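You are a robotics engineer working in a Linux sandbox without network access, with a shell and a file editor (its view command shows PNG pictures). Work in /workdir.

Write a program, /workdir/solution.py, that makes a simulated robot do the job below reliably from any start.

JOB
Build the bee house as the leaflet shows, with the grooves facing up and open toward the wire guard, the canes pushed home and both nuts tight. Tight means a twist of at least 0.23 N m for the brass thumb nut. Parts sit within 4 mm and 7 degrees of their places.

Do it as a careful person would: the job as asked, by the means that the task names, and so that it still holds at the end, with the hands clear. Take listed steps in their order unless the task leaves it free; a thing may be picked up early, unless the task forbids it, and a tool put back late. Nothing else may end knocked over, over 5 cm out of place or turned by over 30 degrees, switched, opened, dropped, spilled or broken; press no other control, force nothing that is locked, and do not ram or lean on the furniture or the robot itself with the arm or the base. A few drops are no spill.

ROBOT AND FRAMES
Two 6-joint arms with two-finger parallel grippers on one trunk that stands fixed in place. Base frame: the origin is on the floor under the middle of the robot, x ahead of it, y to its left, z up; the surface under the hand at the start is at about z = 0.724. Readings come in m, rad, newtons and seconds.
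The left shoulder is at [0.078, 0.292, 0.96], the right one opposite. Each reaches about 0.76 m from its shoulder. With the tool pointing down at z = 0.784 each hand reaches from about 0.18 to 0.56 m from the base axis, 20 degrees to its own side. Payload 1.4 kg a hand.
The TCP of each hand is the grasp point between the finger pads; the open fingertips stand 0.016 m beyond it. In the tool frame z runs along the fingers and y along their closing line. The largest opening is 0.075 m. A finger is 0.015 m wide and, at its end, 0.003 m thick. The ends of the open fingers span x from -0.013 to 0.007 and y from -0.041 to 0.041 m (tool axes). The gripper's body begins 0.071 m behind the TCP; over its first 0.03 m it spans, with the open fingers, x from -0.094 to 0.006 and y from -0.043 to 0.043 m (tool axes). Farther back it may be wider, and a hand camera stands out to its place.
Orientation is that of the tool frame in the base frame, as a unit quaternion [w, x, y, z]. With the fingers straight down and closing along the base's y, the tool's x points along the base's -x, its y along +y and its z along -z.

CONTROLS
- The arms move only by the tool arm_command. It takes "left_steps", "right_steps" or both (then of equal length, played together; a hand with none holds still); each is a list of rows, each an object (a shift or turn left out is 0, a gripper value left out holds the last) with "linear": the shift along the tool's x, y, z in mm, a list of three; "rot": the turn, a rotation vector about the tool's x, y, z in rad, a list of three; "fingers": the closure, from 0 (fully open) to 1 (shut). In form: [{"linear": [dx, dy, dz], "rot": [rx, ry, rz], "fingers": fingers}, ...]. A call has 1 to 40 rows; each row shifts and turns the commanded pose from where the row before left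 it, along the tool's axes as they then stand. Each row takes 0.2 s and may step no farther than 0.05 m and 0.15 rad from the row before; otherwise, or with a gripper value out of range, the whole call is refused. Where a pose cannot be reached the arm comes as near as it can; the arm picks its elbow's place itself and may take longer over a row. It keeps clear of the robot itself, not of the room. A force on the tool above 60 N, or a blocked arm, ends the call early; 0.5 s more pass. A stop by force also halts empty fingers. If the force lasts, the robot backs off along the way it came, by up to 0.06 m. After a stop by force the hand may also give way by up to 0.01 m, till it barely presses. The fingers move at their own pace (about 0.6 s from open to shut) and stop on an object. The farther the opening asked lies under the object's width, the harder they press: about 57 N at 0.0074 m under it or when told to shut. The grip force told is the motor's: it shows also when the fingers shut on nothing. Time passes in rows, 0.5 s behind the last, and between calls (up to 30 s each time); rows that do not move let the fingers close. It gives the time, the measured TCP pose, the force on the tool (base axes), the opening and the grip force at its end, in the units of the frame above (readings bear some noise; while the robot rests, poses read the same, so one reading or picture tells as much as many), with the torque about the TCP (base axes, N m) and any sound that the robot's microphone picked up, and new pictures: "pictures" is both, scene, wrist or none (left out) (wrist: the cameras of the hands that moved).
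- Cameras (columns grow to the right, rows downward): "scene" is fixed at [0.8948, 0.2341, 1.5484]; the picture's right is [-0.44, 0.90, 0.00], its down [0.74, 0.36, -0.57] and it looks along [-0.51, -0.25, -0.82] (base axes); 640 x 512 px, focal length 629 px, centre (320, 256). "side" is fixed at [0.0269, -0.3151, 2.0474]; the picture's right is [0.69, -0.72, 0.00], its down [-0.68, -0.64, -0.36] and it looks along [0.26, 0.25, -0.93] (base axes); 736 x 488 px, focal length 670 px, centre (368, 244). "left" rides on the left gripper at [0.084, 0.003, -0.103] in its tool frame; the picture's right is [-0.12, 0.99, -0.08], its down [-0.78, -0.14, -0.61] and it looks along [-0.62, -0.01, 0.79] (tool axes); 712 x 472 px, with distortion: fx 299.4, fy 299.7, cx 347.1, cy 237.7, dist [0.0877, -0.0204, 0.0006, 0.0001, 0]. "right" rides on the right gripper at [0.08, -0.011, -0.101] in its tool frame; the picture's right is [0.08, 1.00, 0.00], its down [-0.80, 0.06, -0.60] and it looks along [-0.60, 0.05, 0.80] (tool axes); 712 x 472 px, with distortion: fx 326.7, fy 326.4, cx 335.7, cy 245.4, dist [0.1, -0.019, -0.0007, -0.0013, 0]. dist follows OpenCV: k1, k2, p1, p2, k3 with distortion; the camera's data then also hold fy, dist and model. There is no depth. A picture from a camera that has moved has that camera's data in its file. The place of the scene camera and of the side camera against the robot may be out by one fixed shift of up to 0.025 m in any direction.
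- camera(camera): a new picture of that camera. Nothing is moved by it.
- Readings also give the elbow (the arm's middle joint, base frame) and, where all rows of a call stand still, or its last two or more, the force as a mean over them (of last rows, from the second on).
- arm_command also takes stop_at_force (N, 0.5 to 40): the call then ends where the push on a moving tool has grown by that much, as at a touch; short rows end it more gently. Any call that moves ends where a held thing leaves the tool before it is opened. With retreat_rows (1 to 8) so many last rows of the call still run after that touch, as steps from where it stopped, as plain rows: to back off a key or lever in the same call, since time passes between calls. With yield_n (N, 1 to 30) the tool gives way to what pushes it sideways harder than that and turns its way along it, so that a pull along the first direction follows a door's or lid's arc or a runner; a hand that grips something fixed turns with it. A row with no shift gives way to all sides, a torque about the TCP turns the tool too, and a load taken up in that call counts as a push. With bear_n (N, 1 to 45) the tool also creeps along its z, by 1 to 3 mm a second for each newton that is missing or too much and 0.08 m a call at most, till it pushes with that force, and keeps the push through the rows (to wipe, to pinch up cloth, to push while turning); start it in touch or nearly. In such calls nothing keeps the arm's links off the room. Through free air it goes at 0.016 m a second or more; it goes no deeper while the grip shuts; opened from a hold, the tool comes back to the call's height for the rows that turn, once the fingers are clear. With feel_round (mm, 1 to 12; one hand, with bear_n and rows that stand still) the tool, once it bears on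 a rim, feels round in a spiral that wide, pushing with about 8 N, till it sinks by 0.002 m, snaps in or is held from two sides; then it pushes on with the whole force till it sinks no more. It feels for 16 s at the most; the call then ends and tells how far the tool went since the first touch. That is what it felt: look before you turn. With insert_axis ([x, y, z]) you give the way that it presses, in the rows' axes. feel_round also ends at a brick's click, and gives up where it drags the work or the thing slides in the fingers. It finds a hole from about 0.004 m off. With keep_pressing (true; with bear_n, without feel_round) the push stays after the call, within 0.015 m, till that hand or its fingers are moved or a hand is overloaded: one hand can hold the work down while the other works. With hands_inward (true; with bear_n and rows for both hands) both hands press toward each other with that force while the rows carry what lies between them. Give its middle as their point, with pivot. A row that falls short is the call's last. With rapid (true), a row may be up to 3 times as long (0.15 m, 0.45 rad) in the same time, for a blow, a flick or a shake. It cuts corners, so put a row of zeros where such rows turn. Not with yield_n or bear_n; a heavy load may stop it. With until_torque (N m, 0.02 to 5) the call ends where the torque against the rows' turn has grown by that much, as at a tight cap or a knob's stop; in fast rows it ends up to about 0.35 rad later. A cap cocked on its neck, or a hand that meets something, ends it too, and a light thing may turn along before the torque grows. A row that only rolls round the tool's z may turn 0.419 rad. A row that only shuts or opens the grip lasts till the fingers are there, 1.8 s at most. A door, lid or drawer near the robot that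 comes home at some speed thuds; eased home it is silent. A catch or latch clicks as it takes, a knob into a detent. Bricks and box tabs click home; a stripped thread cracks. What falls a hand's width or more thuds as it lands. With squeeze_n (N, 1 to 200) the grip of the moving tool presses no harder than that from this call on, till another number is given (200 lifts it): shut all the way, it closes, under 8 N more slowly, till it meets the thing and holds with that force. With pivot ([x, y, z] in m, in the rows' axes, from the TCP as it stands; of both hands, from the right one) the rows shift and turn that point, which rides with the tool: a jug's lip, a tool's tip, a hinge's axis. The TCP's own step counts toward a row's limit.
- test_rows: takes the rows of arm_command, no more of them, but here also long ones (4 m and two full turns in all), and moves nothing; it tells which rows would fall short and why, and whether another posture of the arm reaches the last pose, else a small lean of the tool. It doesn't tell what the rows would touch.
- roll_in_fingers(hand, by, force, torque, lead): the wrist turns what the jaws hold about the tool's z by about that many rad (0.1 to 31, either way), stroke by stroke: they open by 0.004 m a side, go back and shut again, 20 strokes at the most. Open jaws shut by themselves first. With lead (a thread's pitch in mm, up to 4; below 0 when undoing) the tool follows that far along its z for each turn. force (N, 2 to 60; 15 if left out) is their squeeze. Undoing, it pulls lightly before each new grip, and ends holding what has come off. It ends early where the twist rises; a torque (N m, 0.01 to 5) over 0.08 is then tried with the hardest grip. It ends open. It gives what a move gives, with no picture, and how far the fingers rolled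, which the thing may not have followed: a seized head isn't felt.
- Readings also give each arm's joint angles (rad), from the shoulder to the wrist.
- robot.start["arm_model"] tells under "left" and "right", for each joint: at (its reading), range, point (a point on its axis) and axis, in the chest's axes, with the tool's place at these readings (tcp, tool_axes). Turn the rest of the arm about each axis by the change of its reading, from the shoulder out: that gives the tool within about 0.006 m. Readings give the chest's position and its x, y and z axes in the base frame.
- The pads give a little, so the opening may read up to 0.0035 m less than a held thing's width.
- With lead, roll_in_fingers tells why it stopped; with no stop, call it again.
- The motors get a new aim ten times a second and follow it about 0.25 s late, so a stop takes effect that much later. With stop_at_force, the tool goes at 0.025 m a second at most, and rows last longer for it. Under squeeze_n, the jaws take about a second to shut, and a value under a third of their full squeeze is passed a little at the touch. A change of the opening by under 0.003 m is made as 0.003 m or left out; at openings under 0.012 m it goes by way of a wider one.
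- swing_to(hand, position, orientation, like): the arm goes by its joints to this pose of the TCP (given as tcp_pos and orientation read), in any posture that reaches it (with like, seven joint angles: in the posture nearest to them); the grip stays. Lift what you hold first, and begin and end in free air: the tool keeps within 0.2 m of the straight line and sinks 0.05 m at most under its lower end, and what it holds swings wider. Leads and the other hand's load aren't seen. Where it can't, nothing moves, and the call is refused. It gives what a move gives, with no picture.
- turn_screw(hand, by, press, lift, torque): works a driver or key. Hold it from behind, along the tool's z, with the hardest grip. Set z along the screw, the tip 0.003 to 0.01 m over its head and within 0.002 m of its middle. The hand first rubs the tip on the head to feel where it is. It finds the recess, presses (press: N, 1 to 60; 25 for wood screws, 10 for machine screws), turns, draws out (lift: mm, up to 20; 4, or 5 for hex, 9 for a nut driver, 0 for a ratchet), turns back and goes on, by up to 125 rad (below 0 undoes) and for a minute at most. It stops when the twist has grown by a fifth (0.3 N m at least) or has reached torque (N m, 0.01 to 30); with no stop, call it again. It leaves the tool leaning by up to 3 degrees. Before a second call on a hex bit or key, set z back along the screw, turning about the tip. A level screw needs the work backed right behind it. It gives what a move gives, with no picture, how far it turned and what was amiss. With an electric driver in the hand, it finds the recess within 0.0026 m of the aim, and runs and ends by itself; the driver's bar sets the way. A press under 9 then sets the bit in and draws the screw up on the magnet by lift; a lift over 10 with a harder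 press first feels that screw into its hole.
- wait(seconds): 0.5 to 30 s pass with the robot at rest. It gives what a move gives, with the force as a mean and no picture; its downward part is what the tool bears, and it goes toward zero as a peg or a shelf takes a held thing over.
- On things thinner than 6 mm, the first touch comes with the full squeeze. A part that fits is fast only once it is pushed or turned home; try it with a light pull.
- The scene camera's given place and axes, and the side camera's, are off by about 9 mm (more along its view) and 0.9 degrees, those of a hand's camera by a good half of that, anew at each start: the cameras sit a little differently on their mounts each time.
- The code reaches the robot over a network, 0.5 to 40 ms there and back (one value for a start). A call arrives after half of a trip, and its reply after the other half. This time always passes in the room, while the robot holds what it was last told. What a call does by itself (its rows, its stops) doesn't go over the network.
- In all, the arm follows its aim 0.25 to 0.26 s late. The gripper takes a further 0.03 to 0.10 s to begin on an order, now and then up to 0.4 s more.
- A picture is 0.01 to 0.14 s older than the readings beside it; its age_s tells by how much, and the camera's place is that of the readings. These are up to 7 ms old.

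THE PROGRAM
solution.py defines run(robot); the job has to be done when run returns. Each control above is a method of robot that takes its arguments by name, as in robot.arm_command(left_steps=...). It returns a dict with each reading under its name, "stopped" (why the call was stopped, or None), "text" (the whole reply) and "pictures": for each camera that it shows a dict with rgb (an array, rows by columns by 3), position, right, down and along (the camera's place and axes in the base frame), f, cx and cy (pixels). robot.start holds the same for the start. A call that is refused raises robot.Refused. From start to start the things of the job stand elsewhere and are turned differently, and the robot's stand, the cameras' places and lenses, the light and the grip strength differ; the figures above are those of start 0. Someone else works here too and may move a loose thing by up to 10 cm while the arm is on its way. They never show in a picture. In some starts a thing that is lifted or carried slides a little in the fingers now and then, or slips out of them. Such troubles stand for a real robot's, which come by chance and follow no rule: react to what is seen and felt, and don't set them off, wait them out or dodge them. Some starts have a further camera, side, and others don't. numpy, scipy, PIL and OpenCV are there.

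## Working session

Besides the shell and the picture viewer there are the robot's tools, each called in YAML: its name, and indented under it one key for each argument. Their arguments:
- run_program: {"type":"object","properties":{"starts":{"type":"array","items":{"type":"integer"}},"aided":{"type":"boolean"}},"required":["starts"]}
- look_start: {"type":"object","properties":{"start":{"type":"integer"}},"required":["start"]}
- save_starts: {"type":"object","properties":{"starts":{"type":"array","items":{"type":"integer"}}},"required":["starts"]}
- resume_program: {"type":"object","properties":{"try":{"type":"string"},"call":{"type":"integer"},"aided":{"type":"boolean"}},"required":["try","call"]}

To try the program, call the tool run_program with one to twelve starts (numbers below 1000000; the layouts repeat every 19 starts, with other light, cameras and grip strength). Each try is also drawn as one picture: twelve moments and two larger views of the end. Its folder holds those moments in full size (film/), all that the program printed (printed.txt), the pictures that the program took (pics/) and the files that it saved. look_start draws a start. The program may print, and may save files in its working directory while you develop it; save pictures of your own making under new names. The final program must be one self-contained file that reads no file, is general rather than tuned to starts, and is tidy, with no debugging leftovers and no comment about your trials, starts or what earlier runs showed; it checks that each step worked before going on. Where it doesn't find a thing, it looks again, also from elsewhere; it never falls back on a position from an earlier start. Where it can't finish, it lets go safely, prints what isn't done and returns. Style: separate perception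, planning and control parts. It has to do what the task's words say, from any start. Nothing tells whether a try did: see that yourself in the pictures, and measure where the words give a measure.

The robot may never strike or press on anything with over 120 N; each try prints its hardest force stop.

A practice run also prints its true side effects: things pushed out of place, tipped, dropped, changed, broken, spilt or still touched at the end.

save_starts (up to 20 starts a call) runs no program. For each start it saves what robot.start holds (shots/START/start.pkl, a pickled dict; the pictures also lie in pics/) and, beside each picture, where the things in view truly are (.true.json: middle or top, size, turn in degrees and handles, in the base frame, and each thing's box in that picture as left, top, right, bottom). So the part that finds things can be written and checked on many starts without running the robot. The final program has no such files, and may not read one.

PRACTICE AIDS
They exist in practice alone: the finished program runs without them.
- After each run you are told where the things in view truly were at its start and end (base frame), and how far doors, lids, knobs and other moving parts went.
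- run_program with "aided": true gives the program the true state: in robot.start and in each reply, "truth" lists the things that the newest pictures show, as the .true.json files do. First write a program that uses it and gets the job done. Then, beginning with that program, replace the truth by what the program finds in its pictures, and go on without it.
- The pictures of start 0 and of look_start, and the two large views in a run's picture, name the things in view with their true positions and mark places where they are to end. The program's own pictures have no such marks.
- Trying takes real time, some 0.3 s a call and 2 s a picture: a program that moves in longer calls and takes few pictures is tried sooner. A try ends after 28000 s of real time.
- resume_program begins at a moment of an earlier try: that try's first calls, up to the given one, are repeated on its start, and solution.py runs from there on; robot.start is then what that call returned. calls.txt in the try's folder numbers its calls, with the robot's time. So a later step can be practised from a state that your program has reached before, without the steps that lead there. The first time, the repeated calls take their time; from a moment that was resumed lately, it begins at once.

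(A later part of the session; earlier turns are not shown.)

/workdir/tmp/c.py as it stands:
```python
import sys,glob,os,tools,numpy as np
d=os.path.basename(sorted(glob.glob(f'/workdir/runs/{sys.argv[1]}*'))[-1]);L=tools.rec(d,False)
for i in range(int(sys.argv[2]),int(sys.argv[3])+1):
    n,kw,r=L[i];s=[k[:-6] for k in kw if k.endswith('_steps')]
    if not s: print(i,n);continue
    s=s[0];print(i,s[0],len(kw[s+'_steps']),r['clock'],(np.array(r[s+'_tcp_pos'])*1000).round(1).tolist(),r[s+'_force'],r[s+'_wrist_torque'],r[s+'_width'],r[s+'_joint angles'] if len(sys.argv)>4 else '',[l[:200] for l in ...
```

View /workdir/tmp/a.png

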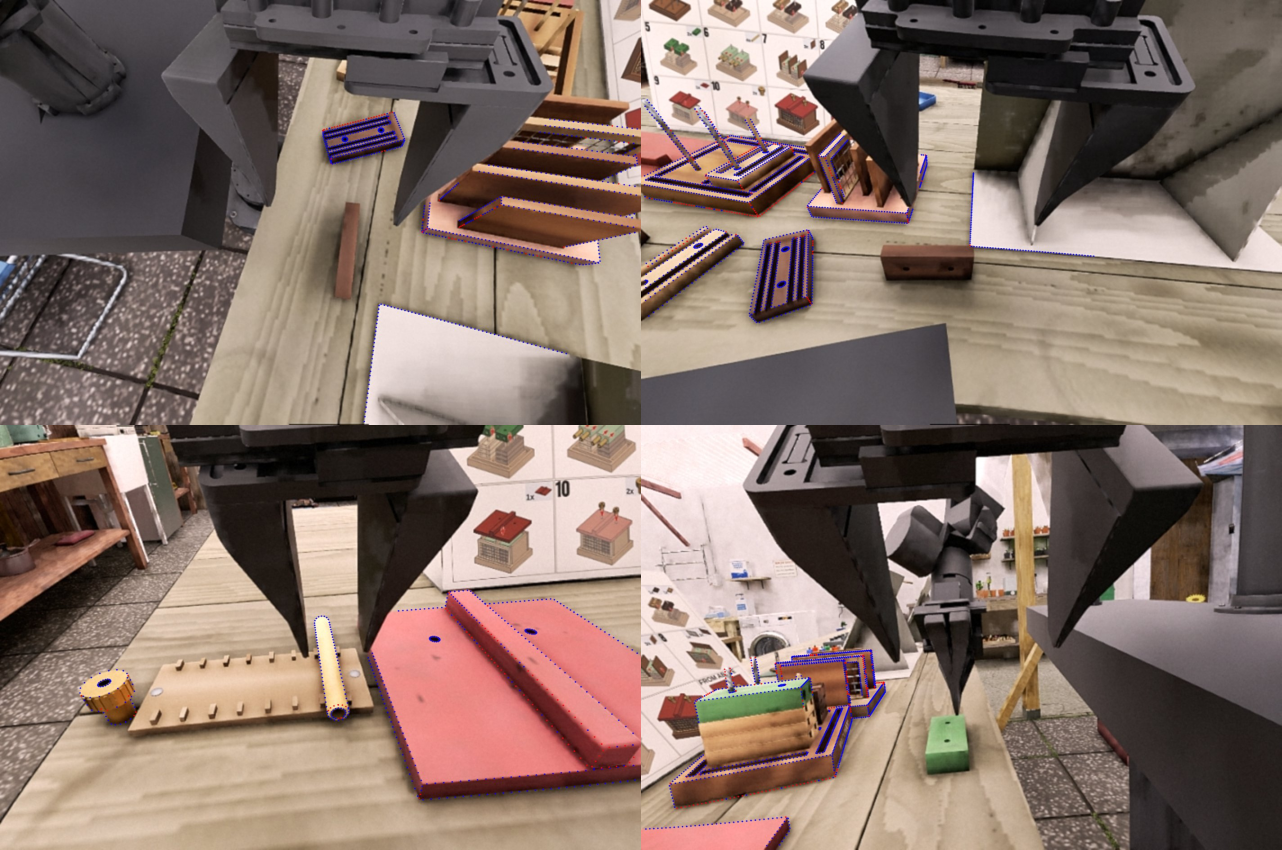

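```bash
cd /workdir && ./tr 046_start10 | awk '$1>=323 && $1<=368' | grep -v -E 'trim|width' | cut -c1-130 | tail -n +3; ./tr 046_start13 | awk '$1>=204 && $1<=260' | grep -E 'PLAN|fed|release|placed' | cut -c1-100;  ./ov 046_start10 0.4 o0174_r o0195_l o0333_r o0353_r 2>&1 | tail -1; ls runs/046_start10 | grep -E '^o03[2-6]' | tr '\n' ' '
```

```text
323 PLAN wire guard right 0.96 [454.3 -252.2 7.0] [-3.1 -0.00 20.0]
324     look r [0.43 1.0 -0.45] *wird:0.67/78 loll:0.87/102 wack:0.83/53 flor:0.85/52 shll:0.83/37
325    at grip [0.21 -0.57 0.55]
328     look r [0.74 0.50 0.41] *wird:0.83/59 *flor:0.88/53 cack:0.89/119 shll:0.82/89 roof:0.83/128
328    hover [-0.72 -0.88 2.5 -0.30 -0.59 -0.49] grasp [-3.0 -0.71 93.0 0.05 20.4 0.15]
329     look r [-0.03 0.34 0.62] *wird:0.77/60 *flor:0.86/49 cack:0.90/135 shll:0.73/50 shll:0.83/78
329    before [-0.77 1.6 -1.2 0.47 -0.12 0.41]
331     look r [-0.07 0.27 0.13] *wird:0.73/62 *flor:0.88/42 cack:0.88/120 shll:0.81/60 shll:0.86/70
331    fed 0 1.05 [-0.13 -2.9 0.00] [-0.60 -1.0 0.30]
332    release 6.50 5.88 [0.03 -3.2 0.00] [-0.80 -0.60 -0.20]
334     look r [-0.33 0.73 -0.29] *flor:0.90/69 *wird:0.85/79 cack:0.89/115 cack:0.89/106 shll:0.86/79
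334    placed 0.85 [-0.14 -0.01 1.3 -0.10 -2.3 0.05]
335     look r [0.04 -0.23 0.03] *flor:0.88/69 cack:0.90/140 shll:0.81/89 cack:0.88/104 wird:0.83/45
336     look r [-0.13 0.03 0.95] *flor:0.88/67 cack:0.87/142 shll:0.79/88 cack:0.89/100 shll:0.80/44
336    pushed [-0.37 -0.93 -1.8] [0.50 1.4 7.1]
337     look r [-0.30 0.56 -0.15] *flor:0.90/71 *wird:0.89/47 cack:0.92/140 shll:0.78/89 cack:0.89/108
337    placed 0.89 [-0.08 0.00 3.7 -0.01 0.16 0.00]
338     look r [-0.04 0.27 -0.21] *flor:0.88/70 cack:0.90/140 shll:0.72/89 cack:0.88/107 wird:0.89/45
339     look r [0.23 0.03 0.53] *flor:0.88/69 cack:0.89/142 shll:0.74/88 cack:0.89/101 wird:0.86/39
339    pushed [1.5 -0.26 -2.0] [0.60 0.50 3.9]
340     look r [0.22 0.21 -0.42] *flor:0.88/84 *wird:0.89/45 cack:0.92/140 shll:0.79/89 cack:0.92/102
340    placed 0.89 [-0.08 0.11 4.1 -0.23 0.18 -0.37]
341     look r [0.02 0.27 -0.28] *flor:0.89/70 cack:0.92/139 shll:0.78/89 cack:0.87/108 wird:0.89/45
342     look r [0.03 0.09 0.54] *flor:0.88/67 cack:0.90/142 shll:0.77/88 cack:0.88/103 shll:0.78/41
342    pushed [0.19 -0.32 -2.1] [-1.4 -0.60 4.9]
343     look r [0.51 -0.01 -0.30] *flor:0.86/93 *wird:0.87/48 cack:0.91/140 shll:0.79/90 cack:0.89/106
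343    placed 0.87 [-0.03 0.17 1.9 -0.22 0.08 -0.58]
343 PLAN long wall right 5.36 [447.9 -196.7 7.0] [-24.5 -0.00 30.0]
344     look r [0.61 1.1 0.35] *loll:0.80/87 shll:0.85/68 wack:0.86/93 flor:0.88/62 cack:0.88/52
345    at grip [0.88 0.40 -0.09]
348     look r [1.1 0.33 0.11] *loll:0.79/69 *flor:0.84/35 shll:0.77/79 cack:0.86/100 wird:0.73/102
348    hover [0.58 0.96 -1.2 -0.22 -0.23 0.68] grasp [-25.6 -0.71 96.7 0.09 29.7 -0.20]
349     look r [0.16 -0.17 -0.07] *loll:0.79/67 *flor:0.88/88 shll:0.75/85 cack:0.89/105 wird:0.79/114
349    before [-4.1 2.0 -1.6 -0.10 -0.45 -0.05]
351     look r [-0.48 0.36 -0.06] *loll:0.77/67 *flor:0.87/61 shll:0.81/86 cack:0.88/121 wird:0.74/70
351    fed 0 -0.57 [-0.21 -2.9 0.00] [-0.60 -0.20 -1.0]
352    release 6.50 5.14 [0.28 -2.6 0.00] [1.2 0.20 -1.1]
354     look r [-0.00 0.19 -0.13] *flor:0.81/64 *loll:0.77/87 cack:0.85/131 shll:0.65/64 cack:0.81/116
354    placed 0.77 [0.04 -0.19 2.2 -0.12 0.49 -0.04]
355     look r [0.28 -0.54 -0.25] *flor:0.84/70 cack:0.88/132 shll:0.74/86 shll:0.74/59 cack:0.80/104
356     look r [0.30 -0.48 0.25] *flor:0.81/69 cack:0.86/122 shll:0.62/63 loll:0.81/52 shll:0.61/101
356    pushed [3.0 -0.50 -1.2] [2.3 -0.20 5.4]
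357     look r [0.05 0.05 -0.43] *flor:0.86/68 *loll:0.76/53 cack:0.89/131 shll:0.80/77 cack:0.85/102
357    placed 0.76 [-0.14 0.04 9.9 0.22 -1.3 -0.24]
358     look r [-0.30 0.37 -0.54] *flor:0.84/68 cack:0.87/134 loll:0.77/52 wird:0.80/101 shll:0.74/85
359     look r [0.01 0.08 0.29] *flor:0.75/70 cack:0.86/119 shll:0.62/61 loll:0.12/53 shll:0.71/90
359    pushed [3.6 0.42 -1.2] [-2.3 -2.0 3.0]
360     look r [0.37 -0.43 -0.27] *flor:0.84/69 *loll:0.83/50 cack:0.87/131 shll:0.69/95 cack:0.84/111
360    placed 0.83 [0.00 -0.13 3.0 0.03 -0.01 0.47]
361     look r [0.12 -0.26 -0.78] *flor:0.84/69 cack:0.88/134 shll:0.72/88 shll:0.76/58 cack:0.82/108
362     look r [0.28 -0.10 -0.11] *flor:0.83/71 cack:0.85/124 shll:0.81/62 loll:0.78/51 shll:0.65/102
362    pushed [1.8 -0.29 -1.4] [2.6 1.2 5.0]
363     look r [0.02 0.10 -0.83] *flor:0.85/69 *loll:0.73/55 cack:0.85/135 shll:0.78/79 cack:0.84/102
363    placed 0.73 [-0.15 -0.02 9.0 0.21 -0.73 -0.37]
363 SETBACK the long wall does not go home
363 PLAN long wall right 7.18 [456.8 -37.1 90.0] [-23.1 -0.00 20.0]
364     look r [-0.79 1.5 -0.34] *loll:0.68/95 cack:0.85/132 shll:0.73/77 wird:0.77/117 cack:0.82/116
365    at grip [0.62 2.1 1.2]
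368 SETBACK the grasp of the long wall failed
368 PLAN long wall right 7.91 [457.8 -39.0 89.7] [15.5 -0.00 30.0]
204 PLAN short wall right 1.94 [485.4 -275.5 1.6] [-3.1 -0.00 20.0]
213    fed 0 1.13 [0.20 -0.21 0.00] [1.3 0.50 -2.9]
214    release 6.50 7.01 [0.00 0.07 0.00] [1.4 0.20 -0.90]
216    placed 0.79 [0.02 -0.08 -0.21 -0.09 0.10 -0.16]
216 PLAN short wall right 3.19 [482.5 -164.0 1.6] [-4.5 -0.00 30.0]
224    fed 0 0.55 [0.05 -0.07 0.00] [0.00 0.00 0.00]
225    release 6.50 5.86 [0.04 -0.54 0.00] [-0.70 0.20 -0.50]
227    placed 0.83 [0.10 -0.17 -0.00 -0.08 0.11 0.02]
227 PLAN short wall right 3.70 [483.8 -220.7 1.5] [-3.1 -0.00 20.0]
235    fed 0 -0.41 [-0.86 -0.44 0.00] [0.80 0.60 -1.0]
236    release 6.50 6.11 [-1.2 0.09 0.00] [-0.10 0.30 -1.0]
238    placed 0.86 [0.00 0.00 0.42 -0.02 0.23 0.08]
238 PLAN wire guard right 1.30 [483.8 -247.3 1.6] [-3.1 -0.00 20.0]
246    fed 0 -0.49 [-0.44 -1.6 0.00] [-0.20 0.80 -0.40]
247    release 6.50 6.16 [-0.58 -1.5 0.00] [-0.40 -0.20 -0.30]
249    placed 0.82 [-0.03 0.23 0.94 -0.09 0.27 0.23]
249 PLAN long wall right 5.78 [482.6 -191.7 1.7] [-24.5 -0.00 30.0]
257    fed 0 -0.09 [0.24 -1.8 0.00] [1.1 0.20 -0.70]
258    release 6.50 6.32 [-0.17 -1.5 0.00] [-1.2 -0.50 -0.20]
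260    placed 0.84 [-0.49 -0.00 0.36 0.08 0.05 -0.12]
260 PLAN roof left 0.19 [478.7 156.5 -10.3] [-8.1 -0.00 20.0]

o0320_r.jpg o0323_r.jpg o0324_r.jpg o0328_r.jpg o0329_r.jpg o0331_r.jpg o0334_r.jpg o0335_r.jpg o0336_r.jpg o0337_r.jpg o0338_r.jpg o0339_r.jpg o0340_r.jpg o0341_r.jpg o0342_r.jpg o0343_r.jpg o0344_r.jpg o0348_r.jpg o0349_r.jpg o0351_r.jpg o0354_r.jpg o0355_r.jpg o0356_r.jpg o0357_r.jpg o0358_r.jpg o0359_r.jpg o0360_r.jpg o0361_r.jpg o0362_r.jpg o0363_r.jpg o0364_r.jpg o0369_r.jpg 
```

```bash
cd /workdir && ./ov 046_start10 0.45 o0174_r o0195_l o0354_r o0357_r
```

```text
(no output)
```

View /workdir/tmp/a.png

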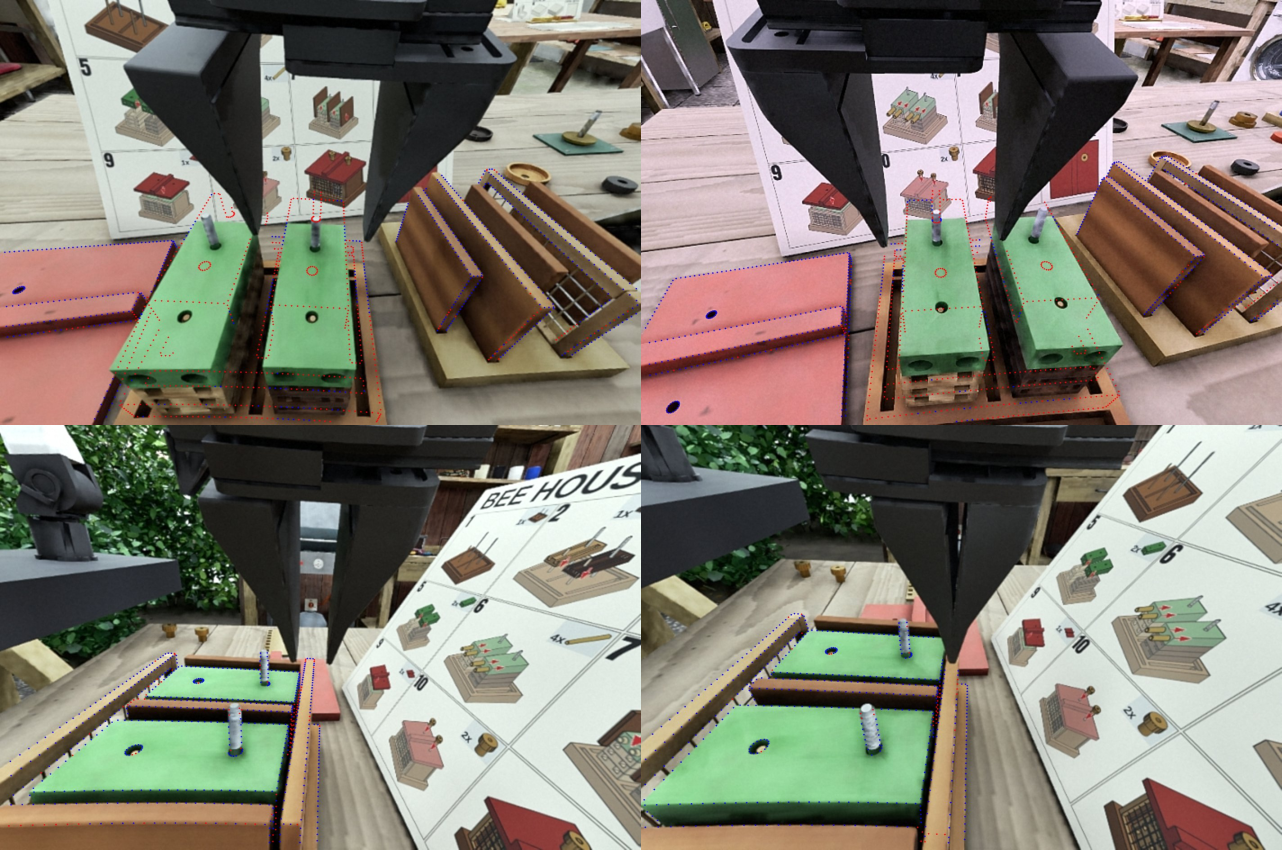

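```bash
cd /workdir && ./tr 046_start13 | awk '$1>=260 && $1<=330' | grep -E 'PLAN|fed|release|placed|hover|before' | cut -c1-110;  ./tr 046_start13 | awk '$1>=330' | grep -E ' nut |SETB' | sed 's/  */ /g;s/nut //' | cut -c1-70 | paste - - ; ./tr 046_start13 | awk '($1>=472 && $1<=493)|| $1>=555' | grep turned | sed 's/  */ /g;s/turned True//' | paste - - - -
```

```text
260    placed 0.84 [-0.49 -0.00 0.36 0.08 0.05 -0.12]
260 PLAN roof left 0.19 [478.7 156.5 -10.3] [-8.1 -0.00 20.0]
267    hover [-1.2 -2.6 -2.0 -0.71 -0.13 -0.40] grasp [-9.3 0.05 30.4 0.21 19.8 0.18]
269    before [6.6 -0.16 -2.2 0.13 -0.15 0.11]
271    fed 0 7.75 [2.8 -0.54 0.00] [0.40 -0.70 3.6]
274    before [-6.4 1.0 -1.4 0.06 -0.39 0.02]
276    fed 1 7.35 [0.75 0.25 0.00] [-0.80 -1.2 2.2]
279    fed 2 1.93 [-0.21 -0.38 0.00] [0.20 0.30 -1.6]
280    release -0.50 0.60 [-1.4 -1.8 0.00] [-1.4 1.5 0.00]
283    placed 0.80 [0.20 0.91 0.25 -0.01 -0.12 0.20]
283 PLAN nut left 0.69 [346.5 315.9 -0.07] [0.00 -60.0 0.00]
289    hover [0.09 3.2 -0.84 -0.28 -0.44 -0.11] grasp [-1.0 -1.3 28.1 59.8 -0.45 -0.26]
291    before [-1.1 1.5 -4.3 0.02 -0.34 0.08]
293    fed 0 6.14 [-1.6 0.18 0.00] [2.8 -1.5 4.5]
296    before [-1.8 0.69 -2.5 -0.07 0.02 0.00]
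298    fed 1 6.74 [0.14 -1.0 0.00] [-0.60 0.10 1.3]
301    fed 2 6.73 [0.57 -2.5 0.00] [2.0 -0.90 3.2]
304    fed 3 1.03 [1.8 2.0 0.00] [2.5 -1.7 2.4]
305    release -0.50 -0.00 [0.60 0.43 0.00] [2.9 -1.1 1.6]
308    placed 0.83 [0.48 0.40 -0.40 -0.04 -0.04 -0.38]
308 PLAN nut left 3.27 [398.3 410.4 0.02] [0.00 -45.0 0.00]
314    hover [0.89 -0.73 -1.2 -0.67 -0.15 0.19] grasp [-0.17 0.15 28.8 75.2 0.22 -0.00]
316    before [-1.4 -0.09 -1.9 -0.08 -0.34 0.27]
318    fed 0 6.72 [1.1 -0.32 0.00] [2.3 -1.9 3.6]
321    before [-0.27 -1.2 -0.81 -0.37 0.01 -0.09]
323    fed 1 1.35 [0.83 0.75 0.00] [2.6 -1.0 -0.30]
324    release -0.50 0.16 [0.54 0.54 0.00] [2.5 -1.8 2.7]
327    placed 0.79 [0.06 0.51 -0.03 -0.04 -0.24 -0.30]
330 left 12 5.42 [0.00 0.04 2.8] [398.0 -25.7 -5.0]	335 left 12 5.08 [-0.57 1.0 0.69] [397.3 -26.4 -5.2]
340 left 12 4.68 [-0.47 -0.56 1.1] [397.2 -26.6 -5.2]	345 left 12 4.39 [0.00 -0.42 2.2] [397.2 -26.9 -5.1]
350 left 12 4.12 [0.32 -0.85 1.7] [397.1 -26.9 -5.1]	355 left 12 3.91 [0.21 -0.72 1.3] [397.1 -27.0 -5.1]
360 left 12 3.65 [0.08 0.33 1.6] [397.0 -27.1 -5.1]	365 left 12 3.36 [-0.56 -0.92 1.0] [397.6 -26.8 -5.8]
370 left 12 2.87 [-2.0 -0.79 2.0] [398.9 -26.3 -6.8]	375 left 12 2.57 [-3.0 -0.10 2.0] [401.1 -25.3 -8.7]
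377 SETBACK the left hand was held up	379 left 11 2.49 [-2.9 1.3 -0.27] [403.1 -24.2 -9.1]
384 left 11 2.18 [-2.1 1.7 -0.19] [402.8 -24.8 -9.1]	389 left 11 1.86 [-3.0 0.69 0.51] [402.8 -25.1 -9.1]
394 left 11 1.66 [-2.3 0.37 1.1] [403.0 -25.0 -9.1]	399 left 11 1.33 [-2.4 0.66 0.80] [403.0 -25.2 -9.1]
404 left 11 1.07 [-4.8 0.79 0.53] [404.2 -24.4 -10.6]	409 left 11 0.85 [-6.2 0.29 1.7] [406.8 -23.9 -12.6]
417 left 11 0.53 [-2.2 0.24 1.6] [407.8 -23.7 -12.3]	425 left 11 0.76 [-6.6 -3.0 2.1] [411.9 -21.9 -15.9]
433 left 11 0.48 [-6.1 -0.61 2.1] [416.6 -20.1 -19.2]	441 left 11 0.19 [-1.5 1.4 1.3] [418.2 -19.9 -19.5]
449 left 11 0.03 [-1.9 2.1 1.5] [418.9 -19.9 -19.6]	457 left 11 -0.08 [-1.4 1.3 1.6] [419.4 -19.9 -19.5]
465 left 11 -0.21 [-0.35 3.2 0.97] [419.5 -20.2 -19.7]	473 left 11 -0.41 [-1.4 1.8 1.2] [419.9 -20.0 -19.7]
481 left 11 -0.41 [-1.3 2.5 -0.04] [419.9 -20.1 -19.8]	488 SETBACK the left hand was held up
490 left 6 -0.20 [-2.5 0.82 -3.6] [422.6 -18.9 -21.2]	499 right 31 6.62 [-0.45 -0.50 -0.15] [423.5 -17.4 -22.4]
504 right 31 5.78 [-0.24 0.11 0.97] [424.0 -17.4 -22.6]	509 right 31 5.24 [0.97 -1.3 2.0] [424.1 -17.3 -22.7]
514 right 31 4.53 [1.2 -0.41 2.5] [423.9 -17.1 -22.7]	519 right 31 3.60 [0.50 0.41 2.8] [424.0 -17.0 -22.8]
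524 right 31 2.68 [1.9 -0.27 2.4] [423.9 -17.0 -22.6]	529 right 31 1.80 [1.0 -0.86 3.4] [424.0 -17.0 -22.7]
534 right 31 1.15 [1.5 0.09 3.1] [424.0 -16.9 -22.8]	539 right 31 0.33 [2.1 0.30 3.5] [424.0 -16.8 -22.8]
554 right 31 -0.15 [2.3 -1.4 4.4] [424.1 -16.8 -22.8]	566 left 6 -0.23 [-2.4 0.42 -2.7] [424.0 -17.3 -22.5]
475  1 0.05 [-0.40 0.30 12.0]	476  4 0.02 [-1.2 1.1 12.7]	477  7 0.06 [-11.7 8.5 17.2]	478  10 0.16 [0.10 -0.50 13.7]
483  1 0.17 [-1.6 0.70 12.7]	484  2 0.01 [-1.1 0.60 11.4]	485  5 0.42 [-2.1 2.4 13.9]	492  1 0.23 [-0.50 -0.10 11.2]
493  2 0.38 [-0.40 0.40 11.4]	556  1 0.02 [-0.80 -1.2 15.8]	557  4 0.12 [-1.4 -1.4 15.0]	558  5 0.24 [1.8 1.7 15.7]
559  6 0.24 [-1.4 -2.2 15.2]	560  7 0.37 [-4.0 -2.7 14.1]	568  1 0.18 [-4.3 2.2 12.4]	569  2 0.45 [2.2 -1.4 12.5]
```

```bash
cd /workdir && ./tr 046_start13 | awk '$1>=263 && $1<=283' | grep -E 'look|trim' | cut -c1-150; ./py tmp/c.py 046_start13 265 279 | cut -c1-90; ./ov 046_start13 0.45 o0269_l o0269_r
```

```text
265     trim r [0.96 0.52 1.1] [-0.18 -0.40 0.08]
266     trim l [-0.24 -1.6 -2.8] [0.14 -0.08 0.26]
267     trim r [-0.47 1.1 0.76] [-0.08 -0.15 -0.28]
267     look l [-1.6 -0.81 1.1] r [1.0 -1.0 2.3] *roof:0.75/550 *flor:0.76/87 wack:0.71/60 wird:0.70/156 shll:0.85/120
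269     look l [3.3 -2.1 0.59] r [-0.49 -0.45 1.6] *roof:0.69/550 *flor:0.73/83 wack:0.71/58 wird:0.64/165 shll:0.85/120
270     trim l [1.9 -1.3 -0.99] [-0.02 -0.45 -0.34]
274     look l [-1.9 -0.55 0.02] r [-0.01 -0.63 2.1] *roof:0.82/552 *flor:0.76/84 wack:0.71/63 shll:0.84/120 wird:0.75/118
278     trim l [-0.88 0.18 -0.78] [-0.10 0.15 0.10]
283     look l [1.0 1.7 -0.53] r [0.89 -1.2 1.5] *flor:0.77/103 *roof:0.80/514 wack:0.62/96 wird:0.67/68 shll:0.75/54
265 r 20 744.3 [229.8, -341.6, 989.1] [1.3, 1.0, 1.1] [0.02, 0.0, 0.0] 0.0151  []
266 l 13 747.6 [392.3, -40.7, 897.0] [-0.4, 1.1, -2.3] [-0.01, 0.0, -0.01] 0.0176  []
267 r 17 752.0 [271.3, -192.5, 995.9] [-0.2, -0.2, 0.0] [0.01, 0.01, 0.02] 0.0745  []
268 l 3 753.6 [393.7, -37.5, 890.1] [0.3, 0.3, -1.0] [0.0, -0.01, 0.03] 0.0176  []
269 camera
270 l 4 755.4 [388.8, -37.9, 884.3] [-0.6, 1.1, -2.4] [-0.04, -0.03, 0.0] 0.0176  []
271 l 5 756.9 [389.7, -37.4, 883.8] [0.4, -0.7, 3.6] [-0.07, -0.12, 0.0] 0.0176  []
272 l 3 758.1 [388.4, -35.8, 891.1] [-0.2, 0.4, -2.6] [-0.03, -0.04, 0.05] 0.0176  []
273 l 3 759.2 [386.8, -36.4, 891.5] [2.2, -4.3, -1.6] [0.02, 0.01, 0.03] 0.0176  []
274 camera
275 l 3 760.9 [392.1, -35.7, 885.2] [-2.4, 0.7, -1.7] [0.01, 0.01, -0.03] 0.0176  []
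276 l 14 764.2 [393.8, -38.0, 884.2] [-0.8, -1.2, 2.2] [0.01, -0.1, 0.06] 0.0176  []
277 l 3 765.3 [393.4, -36.9, 891.5] [-0.2, 0.5, -3.0] [0.0, -0.03, 0.0] 0.0176  []
278 l 3 766.5 [391.9, -38.4, 885.2] [-1.1, -0.3, -1.1] [-0.01, 0.02, -0.04] 0.0176  []
279 l 14 769.8 [393.0, -38.4, 878.9] [0.2, 0.3, -1.6] [-0.01, -0.01, 0.04] 0.0176  []
```

View /workdir/tmp/a.png

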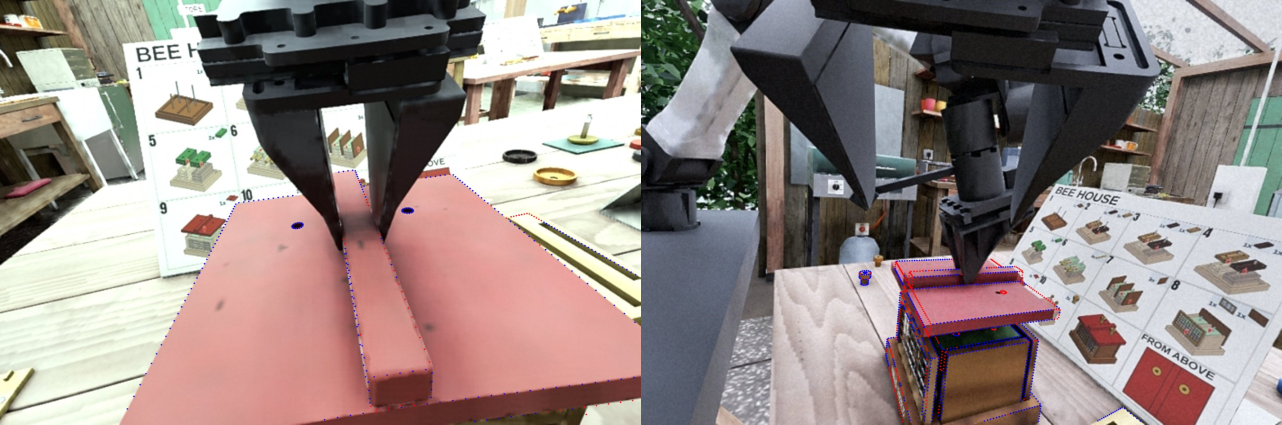

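```bash
cd /workdir && sed -n '/^class Shape/,/^def floor_shape/p;/^def tray_shape/,/^def wall_shape/p;/^def nut_shape/,/^$/p;/^def assembly/,/^$/p;/^FLOOR/,/^$/p;/^    def planes/,$p' src/20_shapes.py | grep -v '^$' | uniq | cut -c1-140; grep -n '^def ' src/10_geometry.py | tr '\n' ' '
```

```text
class Shape:
    """What a part looks like and where it is solid, in a frame under its middle with x toward its back.
    Each edge sample has a point, a tangent, the normals of the faces that meet there, the direction
    of its darker side, a radius if it is the outline of a round bar, its length and a weight.
    """
    EDGE = np.dtype([(name, float, 3) for name in ("point", "tangent", "face", "other", "dark")]
                    + [(name, float) for name in ("radius", "length", "weight")])
    def __init__(self, name, level, symmetry=1, hue=(0, 0)):
        self.name, self.level, self.symmetry, self.hue = name, level, symmetry, hue
        self.edges = np.zeros(0, self.EDGE)
        self.boxes = np.zeros((0, 2, 3))
        self.solids = np.zeros((0, 8, 3))
    def add(self, points, **fields):
        edges = np.zeros(len(points), self.EDGE)
        edges["point"] = points
        for name, value in fields.items():
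            edges[name] = value
        self.edges = np.concatenate([self.edges, edges])
    def line(self, start, end, face=0.0, other=0.0, dark=0.0, radius=0.0, weight=1.0):
        start, end = np.array(start, float), np.array(end, float)
        length = norm(end - start)
        count = int(np.ceil(length / 3.7))
        points = start + np.outer((np.arange(count) + 0.5) / count, end - start)
        self.add(points, tangent=unit(end - start), face=face, other=other, dark=dark, radius=radius,
                 length=length / count, weight=weight)
    def ring(self, centre, radius, face, hole=True, weight=1.0):
        angles = np.linspace(0, 2 * np.pi, 16, endpoint=False)
        across = np.roll(face, 1)
        outward = np.outer(np.cos(angles), across) + np.outer(np.sin(angles), np.cross(face, across))
        self.add(centre + radius * outward, tangent=np.cross(face, outward), face=face,
                 other=0.0 if hole else outward, dark=-outward * hole, length=radius * np.pi / 8, weight=weight)
    def pit(self, x0, x1, y0, y1, z, open_front=False):
        self.line((x0, y0, z), (x1, y0, z), Z, dark=Y)
        self.line((x0, y1, z), (x1, y1, z), Z, dark=-Y)
        self.line((x1, y0, z), (x1, y1, z), Z, dark=-X)
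        if not open_front:
            self.line((x0, y0, z), (x0, y1, z), Z, dark=X)
    def bulk(self, low, high, round_axes=0.0):
        middle, half = np.add(low, high) / 2, np.subtract(high, low) / 2 * (1 - 0.3 * np.asarray(round_axes))
        self.boxes = np.concatenate([self.boxes, [[low, high]]])
        self.solids = np.concatenate([self.solids, [corners(middle - half, middle + half)]])
    def box(self, low, high, foot=0.4):
        self.bulk(low, high)
        points = corners(low, high)
        for i, j in itertools.combinations(range(8), 2):
            shared = np.flatnonzero(CORNERS[i] == CORNERS[j])
            weight = foot if CORNERS[j, 2] == 0 else 1.0
            if len(shared) == 2 and weight:
                face, other = (np.eye(3)[axis] * (2 * CORNERS[i, axis] - 1) for axis in shared)
                self.line(points[i], points[j], face, other, weight=weight)
    def bar(self, start, end, radius, weight=1.0):
        across = 1 - np.abs(unit(np.subtract(end, start)))
        self.bulk(start - radius * across, end + radius * across, across)
        for side in (-1, 1):
            self.line(start, end, radius=side * radius, weight=weight)
    @cached_property
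    def bounds(self):
        return np.array([self.boxes[:, 0].min(0), self.boxes[:, 1].max(0)])
    @cached_property
    def planes(self):
        return face_planes(self.solids)
    @cached_property
    def weight(self):
        """In newtons, if it is made of wood."""
        return 6e-6 * np.diff(self.boxes, axis=1).prod(-1).sum()
    @cached_property
    def half_turn(self):
        """The move that turns the shape round within its own outline."""
        return pose(self.bounds[:, 0].sum(), yaw=180)
DECK, DOWEL_TOP, THREAD_TOP, ROD_TOP, ROD_X, ROD_Y = 26.0, 96.0, 120.0, 126.0, 25.0, 34.5
SIDE_SLOT, FRONT_SLOT, BACK_SLOT = 69.0, -64.0, 58.0
SLOT_DEPTH, STACK_TOP, WALL_TOP, BORE_Y, BORE_Z, BORE_DEPTH = 14.0, 98.0, 102.0, 12.4, 12.0, 94.0
def floor_shape():
    shape = Shape("floor", DECK)
    shape.box((-78, -83, 0), (71, 83, DECK))
    for y in (-SIDE_SLOT, 0, SIDE_SLOT):
        shape.pit(-50.3, 50.3, y - 4.3, y + 4.3, DECK)
    for x in (FRONT_SLOT, BACK_SLOT):
        shape.pit(x - 4.3, x + 4.3, -73.3, 73.3, DECK)
    for y in (-ROD_Y, ROD_Y):
        shape.bar((-ROD_X, y, DECK), (-ROD_X, y, DOWEL_TOP - 2), 2.95)
        shape.bar((ROD_X, y, DECK), (ROD_X, y, ROD_TOP - 24), 2.5)
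        shape.bar((ROD_X, y, ROD_TOP - 24), (ROD_X, y, THREAD_TOP), 2.9)
        shape.bar((ROD_X, y, THREAD_TOP), (ROD_X, y, ROD_TOP), 2.4)
    return shape
def layer_shape(name, height, grooves=(), hue=(0, 0)):
    shape = Shape(name, height, hue=hue)
    shape.box((-49.9, -22.45, 0), (49.9, 22.45, height))
    for x in (-ROD_X, ROD_X):
        shape.ring((x, 0, height), 3.4, Z, weight=2.0)
    for (inner, outer, end), side in itertools.product(grooves, (-1, 1)):
        shape.pit(-49.9, end, *sorted((side * inner, side * outer)), height, open_front=True)
    if grooves:
        point = shape.edges["point"]
        gaps = [(np.abs(point[:, 1]) > inner - 1) & (np.abs(point[:, 1]) < outer + 1) for inner, outer, _ in grooves]
        shape.edges = shape.edges[~(np.any(gaps, 0) & (point[:, 0] < -49.8) & (point[:, 2] == height))]
    return shape
def block_ends_shape():
    """The places on both ends of a block where its bores may be."""
    shape = Shape("block ends", 0.0)
    for end, y in itertools.product((-1, 1), (-BORE_Y, BORE_Y)):
        shape.ring((51 * end, y, BORE_Z), 6.3, end * X)
    return shape
def wall_shape(name, half_length, wired=False):
    shape = Shape(name, 90.0, symmetry=2)
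    shape.box((-half_length, -3.85, 0.2), (half_length, 3.85, 89.8), foot=1.0)
    if wired:
        for side in (-1, 1):
            shape.line((-63, 4 * side, 81), (63, 4 * side, 81), side * Y)
            for x in (-64, 64):
                shape.line((x, 4 * side, 20), (x, 4 * side, 80), side * Y)
    return shape
def cane_shape():
    shape = Shape("cane", 0.0, symmetry=2, hue=(-1.0, 0.9))
    shape.bar((-49, 0, 0), (49, 0, 0), 6.0)
    for end in (-1, 1):
        shape.ring((end * 49.5, 0, 0), 5.9, end * X, hole=False, weight=0.7)
        shape.ring((end * 50, 0, 0), 4.0, end * X)
    return shape
def roof_shape():
    shape = Shape("roof", 12.0, hue=(0.8, -0.3))
    shape.box((-81.9, -82, 0), (70.1, 82, 12))
    shape.box((-81.4, -8.6, 12), (69.4, 8.6, 26.2))
    for y in (-ROD_Y, ROD_Y):
        shape.ring((ROD_X, y, 12), 3.4, Z, weight=4.0)
    return shape
def nut_shape():
    shape = Shape("nut", 26.2, symmetry=0, hue=(0, 0.5))
    shape.bar((0, 0, 0), (0, 0, 15.8), 7.3)
    shape.bar((0, 0, 15.8), (0, 0, 26.2), 11.8)
    shape.ring((0, 0, 26.2), 11.7, Z, hole=False)
    shape.ring((0, 0, 26.2), 3.15, Z, weight=2.0)
    shape.ring((0, 0, 15.8), 11.8, -Z, hole=False, weight=0.4)
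    shape.ring((0, 0, 0), 7.3, -Z, hole=False)
    return shape
def plate_shape(name, half_length, half_width, height):
    shape = Shape(name, height, symmetry=2)
    shape.box((-half_length, -half_width, 0), (half_length, half_width, height))
    return shape
RACK_SLOTS, RACK_BOTTOM, CANE_HEIGHT = (-56.0, -28.0, 0.0, 28.0, 56.0), 5.7, 12.0
def loaded_rack_shape():
    shape = plate_shape("loaded wall rack", 82, 68, 20)
    shape.level = RACK_BOTTOM + 90
    for y, half_length in zip(RACK_SLOTS, (49.5, 72.7, 49.5, 72.7, 49.5)):
        shape.box((-half_length, y - 3.85, 20), (half_length, y + 3.85, shape.level))
    return shape
def stand_shape():
    """A leaflet stand from behind, with its frame in the left end of its foot."""
    shape = Shape("leaflet stand", 3.0)
    shape.line((-95, 84, 3), (-95, -80, 3), Z, dark=-X)
    shape.line((-95, 84, 3), (85, 84, 3), Z, dark=Y)
    shape.line((-80, 1, 3), (60, 1, 3), Z, weight=0.5)
    shape.bulk((-95, -337, 0), (95, 84, 3))
    board = corners((91, -337, 0), (97, 84, 310)) - 180 * np.outer(CORNERS[:, 2], X)
    gussets = corners((-85, -255, 0), (93, 3, 215)) + np.outer(CORNERS[:, 2] * (52 - 175 * CORNERS[:, 0]), X)
    shape.solids = np.concatenate([shape.solids, [board, gussets]])
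    return shape
FLOOR, ROOF, CANE, NUT, STAND = floor_shape(), roof_shape(), cane_shape(), nut_shape(), stand_shape()
PALE_TRAY = layer_shape("pale tray", 16.0, [(8.15, 16.9, 40.1)])
DARK_TRAY = layer_shape("dark tray", 16.0, [(6.15, 10.85, 40.6), (14.15, 18.85, 40.6)])
BLOCK, BLOCK_ENDS = layer_shape("cane block", 24.0, hue=(-1.0, 0)), block_ends_shape()
SHORT_WALL, LONG_WALL = wall_shape("short wall", 49.6), wall_shape("long wall", 72.7)
GUARD = wall_shape("wire guard", 72.7, wired=True)
WALLS = SHORT_WALL, LONG_WALL, GUARD
WALL_RACK, LOADED_RACK = plate_shape("wall rack", 82, 68, 20), loaded_rack_shape()
CANE_RACK = plate_shape("cane rack", 30, 70, 1)
def gripper_solids(width):
    """The fingers and the body of the gripper in the tool frame."""
    sections = [(16, -8, 5.5, 3.5), (-13, -31, 7, 8.5), (-43, -66, 7, 21.5), (-57, -93, 7, 26.5), (-72, -94, 7, 26.5)]
    rims = np.array([[(x, thickness * side, z) for x in (far, near) for side in (0, 1)]
                     for z, far, near, thickness in sections])
    finger = np.stack([rims[1:], rims[:-1]], 2).reshape(-1, 8, 3) + width / 2 * Y
    return np.concatenate([finger, finger * [1, -1, 1], [corners((-94, -44, -100), (7, 44, -70))]])
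NO_SOLIDS = np.zeros((0, 8, 3))
WRIST_SOLIDS = np.array([corners((6, -16, -150), (85, 16, -106)), corners((-76, -30, -200), (6, 30, -100))])
CAMERA_SOLID = corners((-17, -14, -30), (17, 14, 2))
LINK_SOLIDS = {2: corners((0, -32, -5), (245, 32, 92)), 3: corners((-35, -46, -35), (105, 46, 50))}
CHEST_SOLID = corners((-100, -430, 792), (166, 430, 864))
SHOULDER_SOLIDS = np.array([corners((5, y - 55, 864), (120, y + 55, 1000)) for y in (300, -300)])
class Part(Placed):
    """A thing in the room, with its pose as last seen."""
    def __init__(self, shape, frame):
        super().__init__(frame)
        self.shape = shape
        self.direction_proof = 0.0
    @property
    def solids(self):
        return transform(self.pose, self.shape.solids)
    @property
    def edges(self):
        edges = self.shape.edges.copy()
        edges["point"] = transform(self.pose, edges["point"])
        for name in ("tangent", "face", "other", "dark"):
            edges[name] = rotate(self.pose, edges[name])
        return edges
    @property
    def planes(self):
        return self.shape.planes @ inverse(self.pose)
    @property
    def middle(self):
        return transform(self.pose, self.shape.bounds.mean(0))
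    def covers(self, points, margin=0.0):
        """Which points lie within the part's outline, seen along its z."""
        local, (low, high) = transform(inverse(self.pose), points)[..., :2], self.shape.bounds[:, :2]
        return ((local > low - margin) & (local < high + margin)).all(-1)
    def overlaps(self, others):
        spots = transform(self.pose, np.outer([-0.6, 0, 0.6], X * self.shape.bounds[1, 0]))
        return any(other.covers(spots, 5).any() for other in others)
def solids_of(things, *left_out):
    return np.concatenate([NO_SOLIDS] + [thing.solids for thing in things if thing not in left_out])
def assembly(base, parts):
    """The shape of a part together with those that it carries."""
    if parts == [base]:
        return base.shape
    parts = [Part(part.shape, inverse(base.pose) @ part.pose) for part in parts]
    roofed = any(part.shape is ROOF for part in parts)
    shape = Shape(base.shape.name, WALL_TOP + ROOF.level if roofed else base.shape.level)
    shape.edges, shape.solids = np.concatenate([part.edges for part in parts]), solids_of(parts)
    shape.boxes = base.shape.boxes
    return shape
27:def rigid(rotation, position): 34:def shift(x=0.0, y=0.0, z=0.0): 38:def spin(axis, radians): 48:def pose(x=0.0, y=0.0, z=0.0, yaw=0.0, tilt=0.0, lean=0.0): 53:def coordinates(frame): 61:def inverse(frame): 66:def rotate(frame, vectors): 70:def transform(frame, points): 76:def twist(step): 81:def untwist(frame): 85:def norm(vectors): 89:def unit(vectors): 93:def dot(a, b): 97:def wrap(degrees): 101:def straight(start, end, step=10.0): 
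```

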